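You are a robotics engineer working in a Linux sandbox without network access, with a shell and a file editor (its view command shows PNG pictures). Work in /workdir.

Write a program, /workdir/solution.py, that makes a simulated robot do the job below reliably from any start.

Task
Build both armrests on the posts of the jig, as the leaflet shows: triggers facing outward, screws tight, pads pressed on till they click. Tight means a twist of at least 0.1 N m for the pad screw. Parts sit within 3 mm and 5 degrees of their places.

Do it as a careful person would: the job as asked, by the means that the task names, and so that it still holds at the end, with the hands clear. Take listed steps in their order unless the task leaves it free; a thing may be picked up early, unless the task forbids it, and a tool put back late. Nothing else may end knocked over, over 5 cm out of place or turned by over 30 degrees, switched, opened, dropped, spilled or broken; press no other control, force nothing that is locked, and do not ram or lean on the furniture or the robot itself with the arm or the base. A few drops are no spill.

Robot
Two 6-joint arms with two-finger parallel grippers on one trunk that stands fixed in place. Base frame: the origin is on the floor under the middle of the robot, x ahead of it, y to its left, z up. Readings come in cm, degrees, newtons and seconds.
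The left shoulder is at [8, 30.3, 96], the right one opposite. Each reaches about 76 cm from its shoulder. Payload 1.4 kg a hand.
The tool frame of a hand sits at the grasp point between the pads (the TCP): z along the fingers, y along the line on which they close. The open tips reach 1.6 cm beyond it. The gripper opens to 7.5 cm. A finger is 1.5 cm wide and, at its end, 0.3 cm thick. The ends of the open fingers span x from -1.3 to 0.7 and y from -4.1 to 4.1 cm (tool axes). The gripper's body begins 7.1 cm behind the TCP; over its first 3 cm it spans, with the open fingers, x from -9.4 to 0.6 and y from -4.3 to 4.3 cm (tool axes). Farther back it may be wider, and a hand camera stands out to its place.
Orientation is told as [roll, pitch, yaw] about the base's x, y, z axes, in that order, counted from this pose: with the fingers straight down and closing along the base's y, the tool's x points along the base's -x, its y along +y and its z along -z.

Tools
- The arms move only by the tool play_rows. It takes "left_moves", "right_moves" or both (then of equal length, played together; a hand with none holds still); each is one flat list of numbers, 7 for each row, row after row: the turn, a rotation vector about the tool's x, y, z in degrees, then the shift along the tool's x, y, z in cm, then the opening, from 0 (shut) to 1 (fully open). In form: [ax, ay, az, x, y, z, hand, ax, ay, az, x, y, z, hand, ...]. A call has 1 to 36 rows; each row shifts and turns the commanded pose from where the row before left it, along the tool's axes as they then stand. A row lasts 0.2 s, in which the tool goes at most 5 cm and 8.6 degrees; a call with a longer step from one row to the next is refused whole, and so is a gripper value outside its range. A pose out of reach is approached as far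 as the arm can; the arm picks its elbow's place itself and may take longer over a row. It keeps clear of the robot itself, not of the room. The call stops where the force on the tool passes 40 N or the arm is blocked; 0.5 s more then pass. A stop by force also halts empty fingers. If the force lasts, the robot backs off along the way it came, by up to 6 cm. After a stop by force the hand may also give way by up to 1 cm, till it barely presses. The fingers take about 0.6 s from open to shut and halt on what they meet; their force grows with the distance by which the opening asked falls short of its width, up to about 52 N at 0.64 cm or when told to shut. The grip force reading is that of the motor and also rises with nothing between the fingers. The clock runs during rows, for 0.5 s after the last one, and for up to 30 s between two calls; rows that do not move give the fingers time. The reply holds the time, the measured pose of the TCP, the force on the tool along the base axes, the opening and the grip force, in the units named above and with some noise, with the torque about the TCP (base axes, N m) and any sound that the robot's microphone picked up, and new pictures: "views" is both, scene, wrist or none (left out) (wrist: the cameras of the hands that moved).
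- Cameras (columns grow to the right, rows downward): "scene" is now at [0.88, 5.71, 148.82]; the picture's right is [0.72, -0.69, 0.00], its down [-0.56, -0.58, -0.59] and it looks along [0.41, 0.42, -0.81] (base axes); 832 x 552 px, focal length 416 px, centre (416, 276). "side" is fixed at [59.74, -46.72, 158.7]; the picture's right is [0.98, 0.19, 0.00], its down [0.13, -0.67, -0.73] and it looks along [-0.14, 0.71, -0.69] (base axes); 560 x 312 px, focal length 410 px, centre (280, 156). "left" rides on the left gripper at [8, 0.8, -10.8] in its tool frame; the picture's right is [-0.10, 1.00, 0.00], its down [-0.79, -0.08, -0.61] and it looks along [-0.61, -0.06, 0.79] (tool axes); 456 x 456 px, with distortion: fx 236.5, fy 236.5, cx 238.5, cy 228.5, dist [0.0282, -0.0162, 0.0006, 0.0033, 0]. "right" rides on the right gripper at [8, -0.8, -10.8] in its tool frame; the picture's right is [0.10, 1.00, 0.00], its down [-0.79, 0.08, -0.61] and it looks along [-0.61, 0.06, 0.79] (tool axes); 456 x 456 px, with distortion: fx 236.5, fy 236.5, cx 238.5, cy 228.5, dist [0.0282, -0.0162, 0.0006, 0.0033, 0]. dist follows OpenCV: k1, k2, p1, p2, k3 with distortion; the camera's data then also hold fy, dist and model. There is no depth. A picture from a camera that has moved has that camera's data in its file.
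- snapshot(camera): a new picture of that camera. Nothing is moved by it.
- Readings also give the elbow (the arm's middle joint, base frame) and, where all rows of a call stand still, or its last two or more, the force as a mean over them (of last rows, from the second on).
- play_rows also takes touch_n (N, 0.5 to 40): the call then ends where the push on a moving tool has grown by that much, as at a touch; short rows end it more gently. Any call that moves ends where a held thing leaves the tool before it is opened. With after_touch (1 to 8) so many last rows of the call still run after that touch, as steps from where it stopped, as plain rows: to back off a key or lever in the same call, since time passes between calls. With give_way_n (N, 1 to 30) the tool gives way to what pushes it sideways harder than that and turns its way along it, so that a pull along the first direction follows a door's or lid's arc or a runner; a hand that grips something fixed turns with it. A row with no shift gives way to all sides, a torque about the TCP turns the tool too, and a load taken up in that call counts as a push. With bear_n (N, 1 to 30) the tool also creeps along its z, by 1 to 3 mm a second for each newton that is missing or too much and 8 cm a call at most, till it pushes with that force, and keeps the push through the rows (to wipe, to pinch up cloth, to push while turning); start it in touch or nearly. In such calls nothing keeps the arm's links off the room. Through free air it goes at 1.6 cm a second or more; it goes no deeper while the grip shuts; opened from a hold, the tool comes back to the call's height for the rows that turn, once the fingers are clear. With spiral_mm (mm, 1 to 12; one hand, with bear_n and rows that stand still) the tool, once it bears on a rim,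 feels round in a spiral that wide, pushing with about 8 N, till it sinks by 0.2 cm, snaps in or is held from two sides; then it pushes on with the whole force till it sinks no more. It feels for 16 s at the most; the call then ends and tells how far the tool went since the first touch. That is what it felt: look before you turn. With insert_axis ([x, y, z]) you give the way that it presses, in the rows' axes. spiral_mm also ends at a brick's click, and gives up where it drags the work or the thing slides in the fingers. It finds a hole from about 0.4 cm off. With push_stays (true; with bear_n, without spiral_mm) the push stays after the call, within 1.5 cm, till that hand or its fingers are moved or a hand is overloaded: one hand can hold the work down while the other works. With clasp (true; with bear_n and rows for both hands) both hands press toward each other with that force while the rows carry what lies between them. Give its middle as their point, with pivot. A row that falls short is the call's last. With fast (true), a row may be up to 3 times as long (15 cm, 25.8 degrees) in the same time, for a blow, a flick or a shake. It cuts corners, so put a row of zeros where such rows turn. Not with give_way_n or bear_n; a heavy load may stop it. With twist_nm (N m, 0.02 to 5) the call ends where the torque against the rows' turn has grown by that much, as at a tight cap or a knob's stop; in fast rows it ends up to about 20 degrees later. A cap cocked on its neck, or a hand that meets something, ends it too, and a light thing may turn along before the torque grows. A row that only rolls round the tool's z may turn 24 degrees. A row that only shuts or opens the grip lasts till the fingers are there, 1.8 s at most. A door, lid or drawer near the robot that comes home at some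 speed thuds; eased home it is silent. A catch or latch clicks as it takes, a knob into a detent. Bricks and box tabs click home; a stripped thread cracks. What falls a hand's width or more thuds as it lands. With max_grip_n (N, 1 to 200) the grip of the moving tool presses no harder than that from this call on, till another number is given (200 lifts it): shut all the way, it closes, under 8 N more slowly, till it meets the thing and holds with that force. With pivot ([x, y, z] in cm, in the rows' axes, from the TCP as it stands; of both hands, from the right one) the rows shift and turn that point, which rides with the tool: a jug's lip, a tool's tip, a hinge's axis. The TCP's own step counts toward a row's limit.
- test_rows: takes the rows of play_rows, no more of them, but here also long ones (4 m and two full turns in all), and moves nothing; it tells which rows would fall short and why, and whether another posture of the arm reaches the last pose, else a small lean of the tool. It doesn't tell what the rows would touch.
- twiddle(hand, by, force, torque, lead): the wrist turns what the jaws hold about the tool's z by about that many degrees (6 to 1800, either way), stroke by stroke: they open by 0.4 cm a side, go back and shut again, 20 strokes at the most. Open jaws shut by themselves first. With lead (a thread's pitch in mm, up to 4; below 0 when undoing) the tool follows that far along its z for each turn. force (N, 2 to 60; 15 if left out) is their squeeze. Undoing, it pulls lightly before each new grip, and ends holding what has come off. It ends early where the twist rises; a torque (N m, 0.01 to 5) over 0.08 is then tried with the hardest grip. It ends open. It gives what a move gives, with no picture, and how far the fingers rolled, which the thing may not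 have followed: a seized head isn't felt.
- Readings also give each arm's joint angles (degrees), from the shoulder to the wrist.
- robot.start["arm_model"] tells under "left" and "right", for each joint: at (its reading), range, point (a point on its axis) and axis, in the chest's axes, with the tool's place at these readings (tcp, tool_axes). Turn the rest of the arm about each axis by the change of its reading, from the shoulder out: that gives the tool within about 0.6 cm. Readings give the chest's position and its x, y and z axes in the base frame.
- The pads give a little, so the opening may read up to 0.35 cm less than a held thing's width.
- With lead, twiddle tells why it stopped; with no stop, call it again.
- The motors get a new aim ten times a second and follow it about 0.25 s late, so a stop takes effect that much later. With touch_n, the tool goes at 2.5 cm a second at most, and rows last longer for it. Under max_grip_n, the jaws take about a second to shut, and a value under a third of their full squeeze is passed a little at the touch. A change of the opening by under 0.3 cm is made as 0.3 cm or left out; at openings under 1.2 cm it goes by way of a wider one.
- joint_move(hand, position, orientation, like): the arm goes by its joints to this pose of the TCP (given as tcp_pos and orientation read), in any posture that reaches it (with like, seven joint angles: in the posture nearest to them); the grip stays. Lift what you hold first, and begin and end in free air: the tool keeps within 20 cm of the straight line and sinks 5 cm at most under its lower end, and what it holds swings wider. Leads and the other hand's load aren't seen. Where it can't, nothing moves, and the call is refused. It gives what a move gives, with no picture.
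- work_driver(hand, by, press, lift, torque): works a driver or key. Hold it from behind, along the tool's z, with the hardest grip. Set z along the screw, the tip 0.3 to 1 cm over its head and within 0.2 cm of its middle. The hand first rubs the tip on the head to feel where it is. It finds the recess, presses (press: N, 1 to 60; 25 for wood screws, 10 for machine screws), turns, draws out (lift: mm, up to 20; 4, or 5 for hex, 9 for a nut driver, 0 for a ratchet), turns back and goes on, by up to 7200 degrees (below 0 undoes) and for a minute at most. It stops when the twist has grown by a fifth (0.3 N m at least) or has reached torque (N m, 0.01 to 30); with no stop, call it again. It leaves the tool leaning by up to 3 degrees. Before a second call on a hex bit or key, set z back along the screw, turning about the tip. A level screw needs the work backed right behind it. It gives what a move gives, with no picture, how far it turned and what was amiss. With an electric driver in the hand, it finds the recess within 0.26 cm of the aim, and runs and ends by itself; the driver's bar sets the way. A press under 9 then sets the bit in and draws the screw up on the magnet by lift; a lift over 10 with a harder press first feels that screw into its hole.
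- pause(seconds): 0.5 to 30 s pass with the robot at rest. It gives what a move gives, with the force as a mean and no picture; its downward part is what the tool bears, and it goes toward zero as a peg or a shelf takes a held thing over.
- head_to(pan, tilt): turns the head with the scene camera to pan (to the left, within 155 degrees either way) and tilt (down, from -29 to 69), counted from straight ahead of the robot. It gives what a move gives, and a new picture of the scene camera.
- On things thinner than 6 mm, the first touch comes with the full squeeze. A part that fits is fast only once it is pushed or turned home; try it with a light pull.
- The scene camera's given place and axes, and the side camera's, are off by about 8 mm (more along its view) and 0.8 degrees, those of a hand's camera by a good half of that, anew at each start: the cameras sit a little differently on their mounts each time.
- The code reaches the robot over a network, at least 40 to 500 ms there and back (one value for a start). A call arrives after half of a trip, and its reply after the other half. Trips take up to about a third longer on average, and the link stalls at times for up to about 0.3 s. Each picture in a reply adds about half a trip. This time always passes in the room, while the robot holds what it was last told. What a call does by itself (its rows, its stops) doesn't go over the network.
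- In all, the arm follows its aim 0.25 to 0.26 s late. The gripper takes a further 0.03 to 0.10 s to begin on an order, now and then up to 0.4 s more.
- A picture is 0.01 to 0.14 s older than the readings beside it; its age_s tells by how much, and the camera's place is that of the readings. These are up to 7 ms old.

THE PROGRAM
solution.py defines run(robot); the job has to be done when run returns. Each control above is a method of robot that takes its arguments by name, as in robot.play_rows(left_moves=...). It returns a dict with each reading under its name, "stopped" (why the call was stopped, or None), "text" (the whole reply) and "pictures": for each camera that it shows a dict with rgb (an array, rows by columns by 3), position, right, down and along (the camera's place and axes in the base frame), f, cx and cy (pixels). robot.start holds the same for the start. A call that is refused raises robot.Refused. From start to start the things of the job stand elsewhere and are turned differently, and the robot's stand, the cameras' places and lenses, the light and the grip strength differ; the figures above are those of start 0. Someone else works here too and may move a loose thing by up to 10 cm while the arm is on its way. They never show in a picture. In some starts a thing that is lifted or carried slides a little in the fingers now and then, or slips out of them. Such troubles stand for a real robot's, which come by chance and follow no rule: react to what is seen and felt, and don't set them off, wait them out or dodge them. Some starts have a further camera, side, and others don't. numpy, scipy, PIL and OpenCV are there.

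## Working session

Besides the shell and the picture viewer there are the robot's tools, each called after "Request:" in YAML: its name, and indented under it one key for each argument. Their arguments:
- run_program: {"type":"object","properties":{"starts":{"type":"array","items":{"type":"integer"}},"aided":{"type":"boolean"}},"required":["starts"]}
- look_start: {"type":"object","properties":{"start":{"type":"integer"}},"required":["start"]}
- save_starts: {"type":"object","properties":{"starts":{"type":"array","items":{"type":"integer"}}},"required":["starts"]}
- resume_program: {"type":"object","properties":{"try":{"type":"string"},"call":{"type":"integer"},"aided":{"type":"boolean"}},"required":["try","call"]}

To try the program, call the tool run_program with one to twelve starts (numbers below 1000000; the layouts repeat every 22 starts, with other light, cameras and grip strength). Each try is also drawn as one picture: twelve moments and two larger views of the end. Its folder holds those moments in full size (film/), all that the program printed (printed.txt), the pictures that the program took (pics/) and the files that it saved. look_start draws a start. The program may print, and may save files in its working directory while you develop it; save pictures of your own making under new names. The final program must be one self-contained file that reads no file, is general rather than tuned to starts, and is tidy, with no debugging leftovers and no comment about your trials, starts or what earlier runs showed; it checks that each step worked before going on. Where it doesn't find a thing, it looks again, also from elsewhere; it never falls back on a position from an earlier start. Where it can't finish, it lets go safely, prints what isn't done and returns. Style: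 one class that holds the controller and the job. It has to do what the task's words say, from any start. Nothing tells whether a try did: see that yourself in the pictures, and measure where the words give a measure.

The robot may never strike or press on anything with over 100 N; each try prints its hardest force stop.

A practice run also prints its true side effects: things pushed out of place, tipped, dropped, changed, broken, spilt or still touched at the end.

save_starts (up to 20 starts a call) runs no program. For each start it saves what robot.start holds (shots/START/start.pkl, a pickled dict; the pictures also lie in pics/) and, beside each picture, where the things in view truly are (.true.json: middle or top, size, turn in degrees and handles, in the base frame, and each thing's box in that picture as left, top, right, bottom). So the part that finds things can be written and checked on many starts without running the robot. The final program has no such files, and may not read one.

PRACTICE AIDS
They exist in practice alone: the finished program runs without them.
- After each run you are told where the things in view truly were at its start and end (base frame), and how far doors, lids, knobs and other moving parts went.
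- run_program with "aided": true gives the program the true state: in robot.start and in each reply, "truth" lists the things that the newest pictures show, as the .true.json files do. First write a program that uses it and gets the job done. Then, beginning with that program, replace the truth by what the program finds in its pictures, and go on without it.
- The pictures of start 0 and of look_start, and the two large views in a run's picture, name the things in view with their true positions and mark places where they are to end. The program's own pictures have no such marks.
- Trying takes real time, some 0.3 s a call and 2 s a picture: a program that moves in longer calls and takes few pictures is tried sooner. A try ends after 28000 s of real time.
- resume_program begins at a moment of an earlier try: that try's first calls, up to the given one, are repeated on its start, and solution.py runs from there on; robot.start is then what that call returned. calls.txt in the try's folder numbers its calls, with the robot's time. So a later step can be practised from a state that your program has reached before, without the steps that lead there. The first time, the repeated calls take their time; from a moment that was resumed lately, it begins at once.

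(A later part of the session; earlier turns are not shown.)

View /workdir/v/b.png

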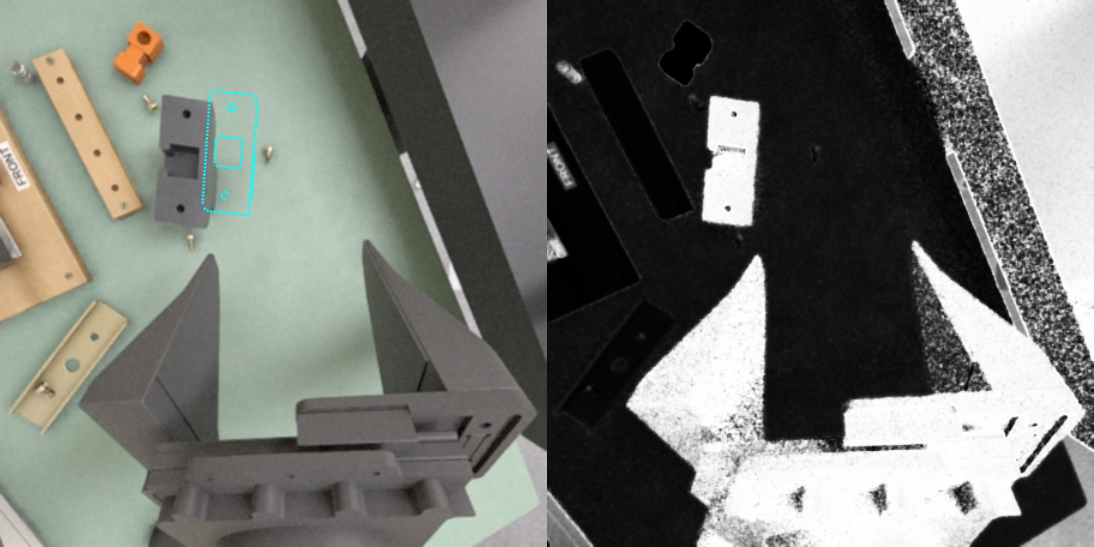

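```bash
cd /workdir; wc -l src/*.py; cat mk.py; cat full.py; cat dev.json; cat ed.py; cat devb.py
```

```text
   212 src/a_geo.py
   158 src/b1_shapes.py
    89 src/b2_models.py
   268 src/b3_vision.py
   155 src/b4_detect.py
   352 src/c_motion.py
   321 src/d_look.py
    94 src/e_plan.py
   485 src/f_job.py
   162 src/g_main.py
  2296 total
"""Builds final.py from src/, without the development notes."""
import ast,glob,re
src=''.join(open(f).read() for f in sorted(glob.glob('/workdir/src/*.py')))
tree=ast.parse(src);lines=src.split('\n');drop=set()
for n in ast.walk(tree):
    if isinstance(n,ast.Expr) and isinstance(n.value,ast.Call) and isinstance(n.value.func,ast.Attribute) and n.value.func.attr in('note','checkpoint'):
        drop|=set(range(n.lineno-1,n.end_lineno))
body='\n'.join(l for k,l in enumerate(lines) if k not in drop).rstrip('\n')
head='''"""Builds both armrests on the posts of the jig.

The head camera finds the jig and the parts, and pictures of the jig calibrate the arms and their cameras. One hand
brings each part to its seat while the cameras of both hands watch it. The electric driver tightens the screws till its
clutch clicks, and the pads are pressed on till they snap home.
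"""
'''
out=head+body+'\n\n\ndef run(robot):\n    ArmrestBuilder(robot).run()\n'
compile(out,'final.py','exec');open('/workdir/final.py','w').write(out);print(len(out.split('\n')),'lines')
from devb import *
import json
def run(robot):
    state=None
    if robot.start['time_s']>1:
        state=json.load(open('/workdir/resume.json'))
        if isinstance(state,list): state=min(state,key=lambda f:abs(pickle.load(open(f,'rb')).get('when',0)-robot.start['time_s']))
    D=Dev(robot,state)
    try: D.build();D.note('DONE' if not D.to_do() else 'GAVEUP')
    except Halt: D.note('HALTED')
    except Exception: D.note('FAILED',traceback.format_exc()[-700:])
    finally: D.save()
{"real":4500,"troubles":7}
def sub(p,a,b):
    p='/workdir/src/'+p;s=open(p).read();assert a in s,(p,a);open(p,'w').write(s.replace(a,b))
def between(p,a,b,new):
    p='/workdir/src/'+p;s=open(p).read();i=s.index(a);j=s.index(b,i) if b else len(s);open(p,'w').write(s[:i]+new+s[j:])
import pickle,sys,glob,os,traceback,time
SRC=''.join(open(f).read() for f in sorted(glob.glob('/workdir/src/*.py')))
open('/tmp/SRC.py','w').write(SRC)
exec(compile(SRC,'/tmp/SRC.py','exec'))
np.set_printoptions(precision=2,suppress=True,linewidth=220)
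KIND={'arm column':'column','height trigger':'trigger','trigger spring':'spring','pad plate':'plate','pad screw':'screw','arm pad':'pad','electric cross screwdriver':'driver'}
def overlay(view,items,others=None,box=None,sc=2,gam=.75):
    rgb=np.clip(view.rgb,0,255)
    if box is None: box=(0,0,rgb.shape[1],rgb.shape[0])
    x0,y0,x1,y1=box
    im=cv2.warpAffine(rgb,np.array([[sc,0,-x0*sc],[0,sc,-y0*sc]],float),(int((x1-x0)*sc),int((y1-y0)*sc)),flags=cv2.INTER_CUBIC)
    im=(255*(np.clip(im[...,::-1],0,255)/255.)**gam).astype(np.uint8).copy()
    for it in items:
        p,n,uv,_=outline_points(view,it,items if others is None else others)
        for u,nn in zip((uv-[x0,y0])*sc,n): cv2.circle(im,tuple(int(x) for x in np.round(u*16)),10,(255,255,0),-1,cv2.LINE_AA,4)
    return im
def around(view,p,half): 
    u=project(view,np.array(p,float));return (u[0]-half,u[1]-half,u[0]+half,u[1]+half)
def fmt(a):
    if isinstance(a,np.ndarray): return '['+' '.join('%.2f'%x if abs(x)<10 else '%.0f'%x for x in a.ravel())+']'
    return '%.2f'%a if isinstance(a,(float,np.floating)) else str(a)
import json
class Halt(Exception): pass
class R0: start={}
class Dev(ArmrestBuilder):
    troubles=0
    def __init__(s,robot,state=None):
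        s.log=[('start',{},dict(robot.start),{})];s.marks=[];s.out=open('notes.txt','w',buffering=1);s.t0=time.time()
        if state is None: s.n=0;super().__init__(robot)
        else: vars(s).update(pickle.load(open(state,'rb')));s.sounds=[];s.robot=robot;s.reply=robot.start;s.log*=s.n+1;[vars(a).setdefault('lens',make_view(pickle.load(open('/workdir/shots/14/start.pkl','rb'))['pictures'][a.name],None,[])) for a in s.arms.values()];[vars(a).setdefault('friction',np.ones(6)) for a in s.arms.values()];[vars(p).setdefault('driven',{}) for p in s.posts];vars(s).setdefault('last_seen',np.zeros(3))
    def checkpoint(s,tag):
        if s.counted and not os.path.exists('state_inventory.pkl') and tag!='inventory': s.checkpoint('inventory')
        if not os.path.exists('state_setup.pkl') and tag!='setup': s.checkpoint('setup')
        s.when=s.reply['time_s'];s.truths(tag)
        pickle.dump({k:v for k,v in vars(s).items() if k not in('robot','log','marks','out','t0','reply','troubles')},open('state_%s.pkl'%tag,'wb'));s.note('CHECKPOINT',tag,'t=%.0f real=%.0f'%(s.reply['time_s'],time.time()-s.t0))
    def note(s,*a,pictures=()):
        print(s.n,*map(fmt,a),file=s.out);s.troubles+=a[0]=='TROUBLE'
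        for k,(v,items) in enumerate(pictures):
            it=[i for i in items if i.kind not in('jig','finger')][-1] if any(i.kind not in('jig','finger') for i in items) else items[0]
            c=apply(world(it),PARTS[it.kind].marks[0] if it.kind in PARTS else [0,0,0]);half=dict(pad=170,plate=130,column=130,driver=90,trigger=70).get(it.kind,48)
            cv2.imwrite('o%03d_%s_%d.jpg'%(s.n,a[0].split()[0],k),overlay(v,items,box=around(v,c,half),sc=230/half,gam=.7),[1,92])
    def call(s,control,**k):
        if s.robot is not R0:
            lim=json.load(open('/workdir/dev.json'))
            if time.time()-s.t0>lim['real'] or s.troubles>lim['troubles']: raise Halt('dev limit')
        d=super().call(control,**k);s.n+=1
        s.log.append((control,k,dict(d),{h:dict(q=s.joints(a),aim=a.aim.copy(),read=a.read.copy(),slack=a.slack.copy(),width=a.width,mount=a.mount,held=a.held and a.held.kind,grip=a.grip,base=a.base,offset=a.offset) for h,a in s.arms.items()}))
        if d.get('truth') and d.get('pictures'): s.seen_truth={(t['name'],tuple(t['centre'])):t for t in d['truth'] if t['name'] in KIND}
        extra=[l for l in d['text'].split('\n') if 'sound' in l.lower() or 'click' in l.lower() or 'heard' in l.lower()]
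        if d.get('stopped') or extra: s.note('!! stopped',d.get('stopped'),extra)
        return d
    def play(s,arm,aims,**k):
        d=super().play(arm,aims,**k);s.log[-1][3][arm.name]['aim']=arm.aim.copy();return d
    def truths(s,tag):
        T=[t for t in getattr(s,'seen_truth',{}).values()]
        s.note('  truth',' '.join('%s(%.1f %.1f %.1f y%s t%s)'%(KIND[t['name']][:3],*t['centre'],t.get('yaw') and int(t['yaw']),t.get('tilt')) for t in T if t['centre'][2]>79.5 and KIND[t['name']]!='driver' or t.get('tilt',0)>4 and KIND[t['name']]!='screw'))
    def mark(s,*tag): s.marks.append((len(s.log)-1,*tag))
    def save(s): pickle.dump(s.log,open('log.pkl','wb'));s.note('END t=%.0f real=%.0f cpu=%.0f'%(s.reply['time_s'],time.time()-s.t0,time.process_time()))
    def tell(s,kind,near,cam='scene'):
        d=s.call('snapshot',camera=cam)
        T=[t for t in d.get('truth',[]) if KIND.get(t['name'])==kind and norm(np.array(t['centre'][:2])-near[:2])<9]
        s.note('TRUTH',kind,[(t['centre'],t.get('yaw'),t.get('tilt'),{k:v for k,v in t.items() if k not in('name','centre','size','yaw','tilt','foot_top_z')}) for t in T]);return T
```

```bash
cd /workdir; cat src/a_geo.py src/b1_shapes.py
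```

```text
import itertools
from functools import partial

import cv2
import numpy as np
from scipy.ndimage import median_filter
from scipy.optimize import least_squares
from scipy.spatial import ConvexHull
from scipy.spatial.transform import Rotation


class Record:
    """Named values; two records are equal only if they are the same one."""

    def __init__(self, **values):
        vars(self).update(values)


# ---------------------------------------------------------------- poses (cm, degrees, 4 x 4 matrices)

X, Y, Z = range(3)
TABLE = 74.0


def rot(axis, degrees):
    a = np.radians(np.asarray(degrees, float))
    pose = np.zeros(a.shape + (4, 4)) + np.eye(4)
    i, j = (axis + 1) % 3, (axis + 2) % 3
    pose[..., i, i] = pose[..., j, j] = np.cos(a)
    pose[..., j, i], pose[..., i, j] = np.sin(a), -np.sin(a)
    return pose


def shift(x=0.0, y=0.0, z=0.0):
    p = np.stack(np.broadcast_arrays(x, y, z), -1)
    pose = np.zeros(p.shape[:-1] + (4, 4)) + np.eye(4)
    pose[..., :3, 3] = p
    return pose


def flat(x, y, yaw, z=TABLE):
    return shift(x, y, z) @ rot(Z, yaw)


def inv(pose):
    return np.linalg.inv(pose)


def apply(pose, points):
    points = np.asarray(points, float)
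    if points.ndim == 1:
        return pose[..., :3, :3] @ points + pose[..., :3, 3]
    return points @ np.swapaxes(pose[..., :3, :3], -1, -2) + pose[..., None, :3, 3]


def from_step(step):
    """The pose of six numbers: a shift and a rotation vector."""
    pose = shift(*step[:3])
    pose[:3, :3] = cv2.Rodrigues(np.radians(step[3:]))[0]
    return pose


def to_step(pose):
    return np.concatenate([pose[..., :3, 3], Rotation.from_matrix(pose[..., :3, :3]).as_rotvec(degrees=True)], -1)


def yaw_of(pose):
    return np.degrees(np.arctan2(pose[..., 1, 0], pose[..., 0, 0]))


def norm(v):
    return np.linalg.norm(v, axis=-1)


def first(entry):
    return entry[0]


def unit(v):
    return v / (norm(v)[..., None] + 1e-12)


# ---------------------------------------------------------------- the arms

SIDES = {'left': 1, 'right': -1}
LIMITS = np.array([[-140, 165], [-85, 115], [16, 172], [-85, 85], [5, 175], [-115, 115]], float)
FINGERS_DOWN = np.diag([-1.0, 1.0, -1.0, 1.0])
FULL_OPENING = 7.5
STIFFNESS = np.radians([80, 80, 80, 10, 10, 10])
PARKED = np.array([-115, 12, 72, 62, 90, 0.0])
BACKLASH = np.array([0.14, 0.02, 0, 0, 0.01, 0.05])
SHOULDER_SAG = np.array([0, 0, -0.15, 0, -0.55, 0])
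VIEW_NOISE = [0.06, 0.06, 0.06, 0.14, 0.14, 0.14]
# Place of the jig, then for each arm: joint offsets, shoulder pose, camera mount, backlash of the first joint.
CALIBRATION_DOUBT = np.r_[2, 2, 1, np.tile([1.5, 0.5, 0.7, 2.7, 1.7, 2, 0.2, 0.2, 0.3, 0.4, 0.4, 0.05,
                                            0.06, 0.04, 0.04, 0.1, 0.18, 0.1, 0.07], 2)]
HAND_DOUBT = [0.12, 0.12, 0.12, 0.25, 0.25, 0.25]
GRIP_DOUBT = [0.15, 0.06, 0.15, 2.5, 3, 2.5]
AXIAL_GRIP_DOUBT = [0.12, 0.06, 0.07, 2, 2.5, 2]
SEAT_DOUBT = [0.05, 0.05, 0.05, 0.4, 0.4, 0.4]
NUDGES = np.vstack([np.zeros(6), 0.01 * np.eye(6)])
FRICTION_PLAY = np.array([0.22, 0.1, 0.28, 0.35, 0.3, 0.3])
FRICTION_BY_REACH = np.array([0, 0.016, 0, 0, 0, 0])
WRIST = np.arange(6) > 2
TREMOR = [1.0, 0.9, 0.8, 0.65, 0.5, 0.4, 0, 0]


def link_poses(arm, q):
    """Poses of upper arm, forearm, wrist and tool for joint angles q (..., 6)."""
    side, q = arm.side, np.moveaxis(np.asarray(q, float), -1, 0)
    upper = arm.base @ rot(Z, -side * q[0]) @ shift(x=2) @ rot(Y, q[1])
    fore = upper @ shift(z=26.4) @ rot(Y, q[2])
    wrist = fore @ shift(-6, 0, 24.5) @ rot(Y, q[3])
    tool = wrist @ shift(z=7.4) @ rot(X, side * (90 - q[4])) @ rot(Z, -side * q[5]) @ shift(4.4, 0, 16.63)
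    return upper, fore, wrist, tool


def forward(arm, q):
    return link_poses(arm, q)[3]


def inverse(arm, tool):
    """Joint angles for tool poses (..., 4, 4); nan where the arm is too short."""
    side, tool = arm.side, inv(arm.base) @ tool
    wrist = apply(tool, [-4.4, 0, -16.63])
    heading = np.degrees(np.arctan2(wrist[..., 1], wrist[..., 0]))
    local = rot(Z, -heading) @ tool
    pitch = np.degrees(np.arctan2(local[..., 0, 2], local[..., 2, 2])) % 360
    lean = -np.degrees(np.arcsin(np.clip(local[..., 1, 2], -1, 1)))
    roll = yaw_of(rot(X, -lean) @ rot(Y, -pitch) @ local)
    out = np.hypot(wrist[..., 0], wrist[..., 1]) - 2 - 7.4 * np.sin(np.radians(pitch))
    up = wrist[..., 2] - 7.4 * np.cos(np.radians(pitch))
    upper, fore = 26.4, np.hypot(6, 24.5)
    cosine = (out ** 2 + up ** 2 - upper ** 2 - fore ** 2) / (2 * upper * fore)
    bend = np.arccos(np.where(abs(cosine) <= 1, cosine, np.nan))
    shoulder = np.degrees(np.arctan2(out, up) - np.arctan2(fore * np.sin(bend), upper + fore * np.cos(bend)))
    elbow = np.degrees(bend + np.arctan2(6, 24.5))
    return np.stack([-side * heading, shoulder, elbow, pitch - shoulder - elbow, 90 - side * lean, -side * roll], -1)


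def joint_torques(arm, q, point, force):
    """Torques (N m) at the joints from a force at a point of the tool."""
    spots = apply(forward(arm, q + NUDGES), point)
    return (spots[1:] - spots[0]) @ force / np.radians(1)


def joint_room(q):
    """Degrees left to the nearest joint limit or to the straight elbow; negative if out of reach."""
    room = np.minimum(q - LIMITS[:, 0], LIMITS[:, 1] - q) - [0, 0, 8, 0, 0, 0]
    return np.nan_to_num(room.min(-1), nan=-99)


def beads(a, b, count, radius):
    return np.c_[np.linspace(a, b, count), np.full(count, radius)]


def finger_beads():
    """Points on one shut finger; its thickness grows along y."""
    levels = np.r_[1.55, 1.1, np.arange(0.8, -1.4, -0.3), -1.8, -3.3, -4.5, -5.1, -6.6]
    known = [-5.1, -4.5, -3.3, -1.8, -0.9, 0, 1.55]
    backs = np.interp(levels, known, [-9.4, -7, -5, -3.3, -2.5, -1.75, -0.45])
    thick = np.interp(levels, known, [2.2, 2.0, 1.55, 1.1, 0.8, 0.55, 0.3])
    return np.vstack([beads([0.65, y, z], [back, y, z], int(2 + (0.65 - back) / 2.2), np.clip(-0.15 * (z + 1.5), 0, 0.7))
                      for z, back, t in zip(levels, backs, thick) for y in (0, t)])


FINGER = finger_beads()
GRIPPER = np.vstack([beads([x, -3.4, -7.9], [x, 3.4, -7.9], 4, 1.1) for x in (-0.3, -3, -5.8, -8.6)] + [
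    beads([-4.4, 0, -11], [-4.4, 0, -17.5], 3, 3.4), beads([-8.4, -1, -10], [-8.4, 1, -10], 2, 1.5),
    beads([0, 0, -12.1], [6, 0, -12.1], 4, 1.0), beads([8.7, -0.6, -12], [8.7, 0.6, -12], 2, 1.9)])
PALM = GRIPPER + [0, 0, 0, 0.8]
BULK = np.vstack([GRIPPER] + [beads([x, -y, z], [x, y, z], 2, 0) for x, y, z in ((0.7, 4.1, 1.6), (0.7, 6, -5.1), (-9.4, 6, -5.1))])
ARM = [beads([0, 0, 8], [0, 0, 26.4], 4, 4.8), beads([-5, 0, 4], [-6, 0, 24.5], 5, 4.6),
       np.vstack([beads([0, 0, 4], [0, 0, 7.4], 2, 4.5), beads([-4.5, 0, 7.4], [-7.4, 0, 7.4], 2, 4.2), [-3, 0, 3, 4]])]
TRUNK = [shift(4, 0, -60)] * 2, np.array([[20.7, 38, 41], [20.7, 45, 28.5]])


def hand_beads(opening):
    finger = FINGER + [0, opening / 2, 0, 0]
    return np.vstack([finger, finger * [1, -1, 1, 1], PALM])


def place_beads(pose, spheres):
    centres = apply(pose, spheres[:, :3])
    return np.concatenate([centres, np.broadcast_to(spheres[:, 3:], centres.shape[:-1] + (1,))], -1)


def altitude(tool):
    """How high the lowest part of a hand is over the table."""
    return (apply(tool, BULK[:, :3])[..., 2] - BULK[:, 3]).min(-1) - TABLE


def box_gap(spheres, frames, halves):
    """Least gap between spheres (..., n, 4) and boxes, given by inverse poses and half sizes."""
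    gap = np.full(spheres.shape[:-2], 99.0)
    low, high = spheres.reshape(-1, 4).min(0), spheres.reshape(-1, 4).max(0)
    for frame, half in zip(frames, halves):
        centre = -frame[:3, 3] @ frame[:3, :3]
        reach = half @ abs(frame[:3, :3]) + high[3] + 4
        if (centre + reach > low[:3]).all() and (centre - reach < high[:3]).all():
            d = abs(spheres[..., :3] @ frame[:3, :3].T + frame[:3, 3]) - half
            gap = np.minimum(gap, (norm(np.maximum(d, 0)) + np.minimum(d.max(-1), 0) - spheres[..., 3]).min(-1))
    return gap


def pinch(x, y, low, heading, tilt):
    """A tool pose with a level closing line, the fingertips over (x, y) and their lowest corner at low."""
    pose = rot(Z, heading) @ rot(Y, -tilt) @ FINGERS_DOWN
    middle = apply(pose, [0.1, 0, 1.1])
    lowest = apply(pose, [[0.65, 0, 1.55], [-0.45, 0, 1.55]])[:, 2].min()
    return shift(x - middle[0], y - middle[1], low - lowest) @ pose


# ---------------------------------------------------------------- what the arms must keep clear of

# Boxes (x0, x1, y0, y1, z0, z1) in the frame of each kind of thing.
BOXES = {
    'jig': [(-6, 6, -12.5, 12.5, 0, 1.5), (-4, 4, -1.2, 1.2, 0, 2.7), (-2.2, 2.2, -7.9, 7.9, 0, 2),
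            (-1.8, 1.8, 6.1, 7.9, 0, 9.5), (-1.8, 1.8, -7.9, -6.1, 0, 9.5), (-14, -11, -8, 8, 0, 1.55)],
    'column': [(-1.6, 1.6, -2.5, 2.5, 0, 6), (-1.9, 1.9, -4.8, 4.8, 6, 8.4)],
    'trigger': [(-2.45, 2.45, -1.2, 1.2, 0, 1.55)],
    'spring': [(-0.55, 0.55, -0.55, 0.55, 0, 1.9)],
    'plate': [(-2, 2, -7, 7, 0, 0.2), (-2, -1.75, -7, 7, 0, 1.1), (1.75, 2, -7, 7, 0, 1.1)],
    'screw': [(-0.5, 0.5, -0.5, 0.5, 0, 0.4), (-0.27, 0.27, -0.27, 0.27, -1.4, 0)],
    'pad': [(-2.8, 2.8, -10, 10, 0, 2.8)],
    'driver': [(-2.1, 2.1, -2.1, 2.1, 11.4, 22), (-3, 1.4, -1.4, 1.4, 8.6, 11.4), (-0.3, 0.3, -0.3, 0.3, 0, 8.6)],
    'holder': [(-3.3, 3.7, -13.7, 5.2, 0, 7.1), (-1.7, 1.7, -10.2, -6.8, 7.1, 19.8)],
    'block': [(-1, 1, -1, 1, -1, 1)],
}


# In the frame of the jig: where parts may lie, and the leaflet, the wall and the next bench.
WORKING_AREA = np.array([[-48, -52], [22, 56]])
SURROUNDINGS = [(16, 40, -8, 45, 0, 28), (25, 40, -100, 100, 0, 60), (-60, 40, 58, 100, 0, 24)]
STEPS = ['column', 'trigger', 'spring', 'plate', 'screw', 'pad']
FINGERTIPS, FINGER_ENDS = [0.1, 0, 1.1], [0.1, 0, 1.5]
PAD_HEIGHT = 2.72
SEARCH = [(0, 0)] * 4 + [(r * np.cos(a), r * np.sin(a)) for r, a in zip(0.04 * np.sqrt(np.arange(3, 13)), 2.4 * np.arange(10))]
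DRIVER_STOWED = shift(z=0.6)


def box_beads(boxes, spacing=1.2):
    points = []
    for box in np.reshape(boxes, (-1, 3, 2)):
        axes = [np.linspace(a, b, int(2 + (b - a) / spacing)) for a, b in box]
        grid = np.array(list(itertools.product(*axes)))
        points.append(grid[((grid == box[:, 0]) | (grid == box[:, 1])).sum(1) >= 2])
    points = np.vstack(points)
    return np.c_[points, np.zeros(len(points))]


def top_of(thing):
    """A point just over the middle of a part."""
    return np.r_[apply(thing.pose, PARTS[thing.kind].middle)[:2], place_beads(thing.pose, box_beads(BOXES[thing.kind]))[:, 2].max() + 0.1]


class Trouble(Exception):
    """A step did not work."""


SCREW_LYING = shift(z=0.48) @ rot(Y, 78)

# The ways in which a part can lie on the table, the usual one first, and the turn after which it looks the same.
RESTS = {
    'column': [(np.eye(4), 180)],
    'trigger': [(np.eye(4), 180)],
    'spring': [(np.eye(4), 1)],
    'plate': [(np.eye(4), 180)],
    'screw': [(shift(x=0.4) @ SCREW_LYING, 360), (shift(z=0.44) @ rot(Y, 180), 1)],
    'pad': [(np.eye(4), 180)],
}


def facts(count, middle, marks, entry, mouth=None, stand=0, aim=0.05, turn=1.2, rubs=(), play=0.3,
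          weight=0, squeeze=30, distance=19, steep=0.3):
    """What is known of a kind of part.

    marks: the points that must come to their places, the leading one first
    entry, mouth, stand: heights over its seat at which it can first touch, meets its hole, and comes to rest
    aim, turn: how truly it has to be held there (cm, degrees)
    rubs: the radii within which it is rubbed about if it misses its hole
    play: how far beside its place it may be seen once it is let go
    weight, squeeze: in newtons
    distance: from how far a hand's camera sees it best
    steep: the sine of the angle from above at which its seat should be watched"""
    mouth = mouth or entry
    return Record(**locals())


PARTS = {
    'column': facts(2, [0, 0, 5], [[0, 0, 0], [0, 0, 3]], 6.0, aim=0.07, weight=0.8, squeeze=200, distance=25),
    'trigger': facts(2, [0, 0, 0.7], [[-1.35, 0, 0], [-2.4, 0, 0], [0.5, 0, 0]], 1.62, aim=0.045, turn=0.8),
    'spring': facts(2, [0, 0, 0.9], [[0, 0, 0], [0, 0, 0.5]], 1.03, turn=5, rubs=(0.25, 0.35), squeeze=20),
    'plate': facts(2, [0, 0, 0.3], [[0, 0, 0.2], [0, 3.6, 0.2], [0, -3.6, 0.2]], 0.77, turn=0.5, weight=0.6, squeeze=40, distance=22),
    'screw': facts(4, [0, 0, -0.4], [[0, 0, -1.4], [0, 0, -0.8]], 1.4, 1.17, 0.68, turn=5, rubs=(0.33, 0.4, 0.5), play=0.5, distance=18, steep=0.65),
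    'pad': facts(2, [0, 0, 1.3], [[0, 0, 0], [0, 7, 0], [0, -7, 0]], 1.1, aim=0.04, turn=0.3, play=0.55, weight=1.0, squeeze=40, distance=28),
    'driver': facts(1, [0, 0, 15], [[0, 0, 0], [0, 0, 4]], 6.5, 6.1, aim=0.1, turn=3, weight=4.0, squeeze=200, distance=26),
    'bit': facts(0, [0, 0, 15], [[0, 0, 0], [0, 0, 4]], 0.93, stand=0.62, aim=0.06, turn=5, steep=0.5),
    'holder': facts(0, [0, 0, 7], [[0, 0, 7]], 0),
}

# Height of each part's seat over the foot of the column (of a column: over the table), and the turns in which it fits there.
SEATS = {'column': (3.5, [0]), 'trigger': (6.85, [0]), 'spring': (7.35, range(0, 360, 30)), 'plate': (8.4, [0, 180]),
         'screw': (8.6, range(0, 360, 10)), 'bit': (8.79, range(0, 360, 10)), 'pad': (0, [0, 180])}


def holes(post):
    """The places of the far and the near screw along the top of a post's column."""
    return -3.6 * post.side, 3.6 * post.side


def grasp(pose, width, cost=0.0, release=0.0, twists=(), approach=None):
    """A tool pose in the frame of a part.

    width: what the fingers meet
    release: how far over its seat they let go of the part
    twists: turns about the upright, in degrees, with which the fingers may also close; the part then turns into line
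    approach: the tool's pose at the pick, if the part is to be let go in another"""
    return Record(pose=pose, approach=pose if approach is None else approach, width=width, opening=width + 0.9, cost=cost, release=release, twists=twists)


def screw_grasp(heading, tilt):
    head = apply(SCREW_LYING, [0, 0, 0.16])[0]
    return inv(SCREW_LYING) @ pinch(head + 0.1 * np.cos(np.radians(heading)) * np.sin(np.radians(tilt)), 0, 0.06, heading, tilt)


TILTS, STEEP_TILTS, ACROSS, ALL_ROUND = np.arange(-32, 51, 4.0), np.arange(-30, 66, 5.0), (90, -90), range(-180, 180, 15)

# Grasps with which a part can be put into its seat.
GRASPS = {
    'column': [grasp(pinch(0, y, 6.3, h, t), 3.8, 0.2 * (y * h > 0)) for y in (-2, 2) for h in ACROSS for t in TILTS],
    'trigger': [grasp(pinch(0, 0, 0.6, h, t), 4.9, release=1.15) for h in ACROSS for t in TILTS],
    'spring': [grasp(pinch(0, 0, 1.1, h, t), 1.2, release=0.4) for h in ALL_ROUND[::2] for t in TILTS[::2]],
    'plate': [grasp(pinch(0, y, 0.2, h, t), 4.0, 0.3 * abs(y)) for y in (-2, 0, 2) for h in ACROSS for t in TILTS],
    'screw': [grasp(screw_grasp(h, t), 0.95, release=0.78) for h in (0, 180) for t in np.arange(-48, 43, 3.0)],
    'pad': [grasp(pinch(0, y, 0.8, h, t), 5.4, 0.3 * abs(y)) for y in (-3, 0, 3) for h in ACROSS for t in TILTS],
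    'driver': [grasp(pinch(0, 0, 11.7, 0, t), 4.2) for t in np.arange(56, 89, 2.0)],
}

# Grasps that only bring a part from an awkward place or pose to a better one on the table.
ROUGH_GRASPS = {
    'column': [grasp(pinch(0, y, 6.3, h, t), 3.8, 0.1 * abs(y), twists=(0, -15, 15, -30, 30, -40, 40))
               for y in (-3.3, -2, 2, 3.3) for h in ACROSS for t in STEEP_TILTS],
    'trigger': [grasp(pinch(x, 0, 0.3, h, t), width, twists=(0, -15, 15, -30, 30))
                for x, h, width in ((-1.35, 0, 2.4), (-1.35, 180, 2.4), (0, 90, 4.9), (0, -90, 4.9)) for t in STEEP_TILTS],
    'spring': [grasp(pinch(0, 0, 0.7, 0, t), 1.2, twists=ALL_ROUND) for t in STEEP_TILTS],
    'plate': [grasp(pinch(0, y, 0.15, h, t), 4.0, 0.08 * abs(y), twists=(0, -15, 15, -25, 25, -35, 35))
              for y in (-6, -3, 0, 3, 6) for h in ACROSS for t in STEEP_TILTS],
    'screw': [grasp(inv(RESTS['screw'][0][0]) @ pinch(0.25, 0, 0.06, 0, t), 0.95, twists=ALL_ROUND) for t in STEEP_TILTS]
             + [grasp(inv(RESTS['screw'][0][0]) @ pinch(0, 0, 0.6, 0, t - 62), 0.5, twists=ALL_ROUND,
                      approach=inv(RESTS['screw'][1][0]) @ pinch(0, 0, 0.95, 0, t)) for t in (38, 46, 54)],
    'pad': [grasp(pinch(0, y, 0.5, h, t), 5.4, 0.08 * abs(y), twists=(0, -12, 12, -22, 22))
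            for y in (-7, -5, -2.5, 0, 2.5, 5, 7) for h in ACROSS for t in STEEP_TILTS],
}


def twisted_grasps(thing):
    """The rough grasps of a thing as it lies, each with all its twists."""
    for rough in ROUGH_GRASPS[thing.kind]:
        tool = thing.pose @ rough.approach
        tips = apply(tool, FINGERTIPS)
        if abs(tool[2, 1]) < 0.1 and tool[2, 2] < -0.3:
            for twist in rough.twists:
                angle = np.radians(abs(twist))
                if thing.kind in SHINY:
                    span, cost = rough.width + 0.9 * (thing.kind == 'screw') * np.sin(angle), 0.3 * np.sin(angle)
                else:
                    span, cost = min(rough.width / np.cos(angle) + 1.6 * np.tan(angle), FULL_OPENING - 0.9), 1.4 * angle
                yield Record(**{**vars(rough), 'opening': round(span + 0.9, 1), 'cost': rough.cost + cost,
                                'approach': inv(thing.pose) @ shift(*tips) @ rot(Z, twist) @ shift(*-tips) @ tool})
```

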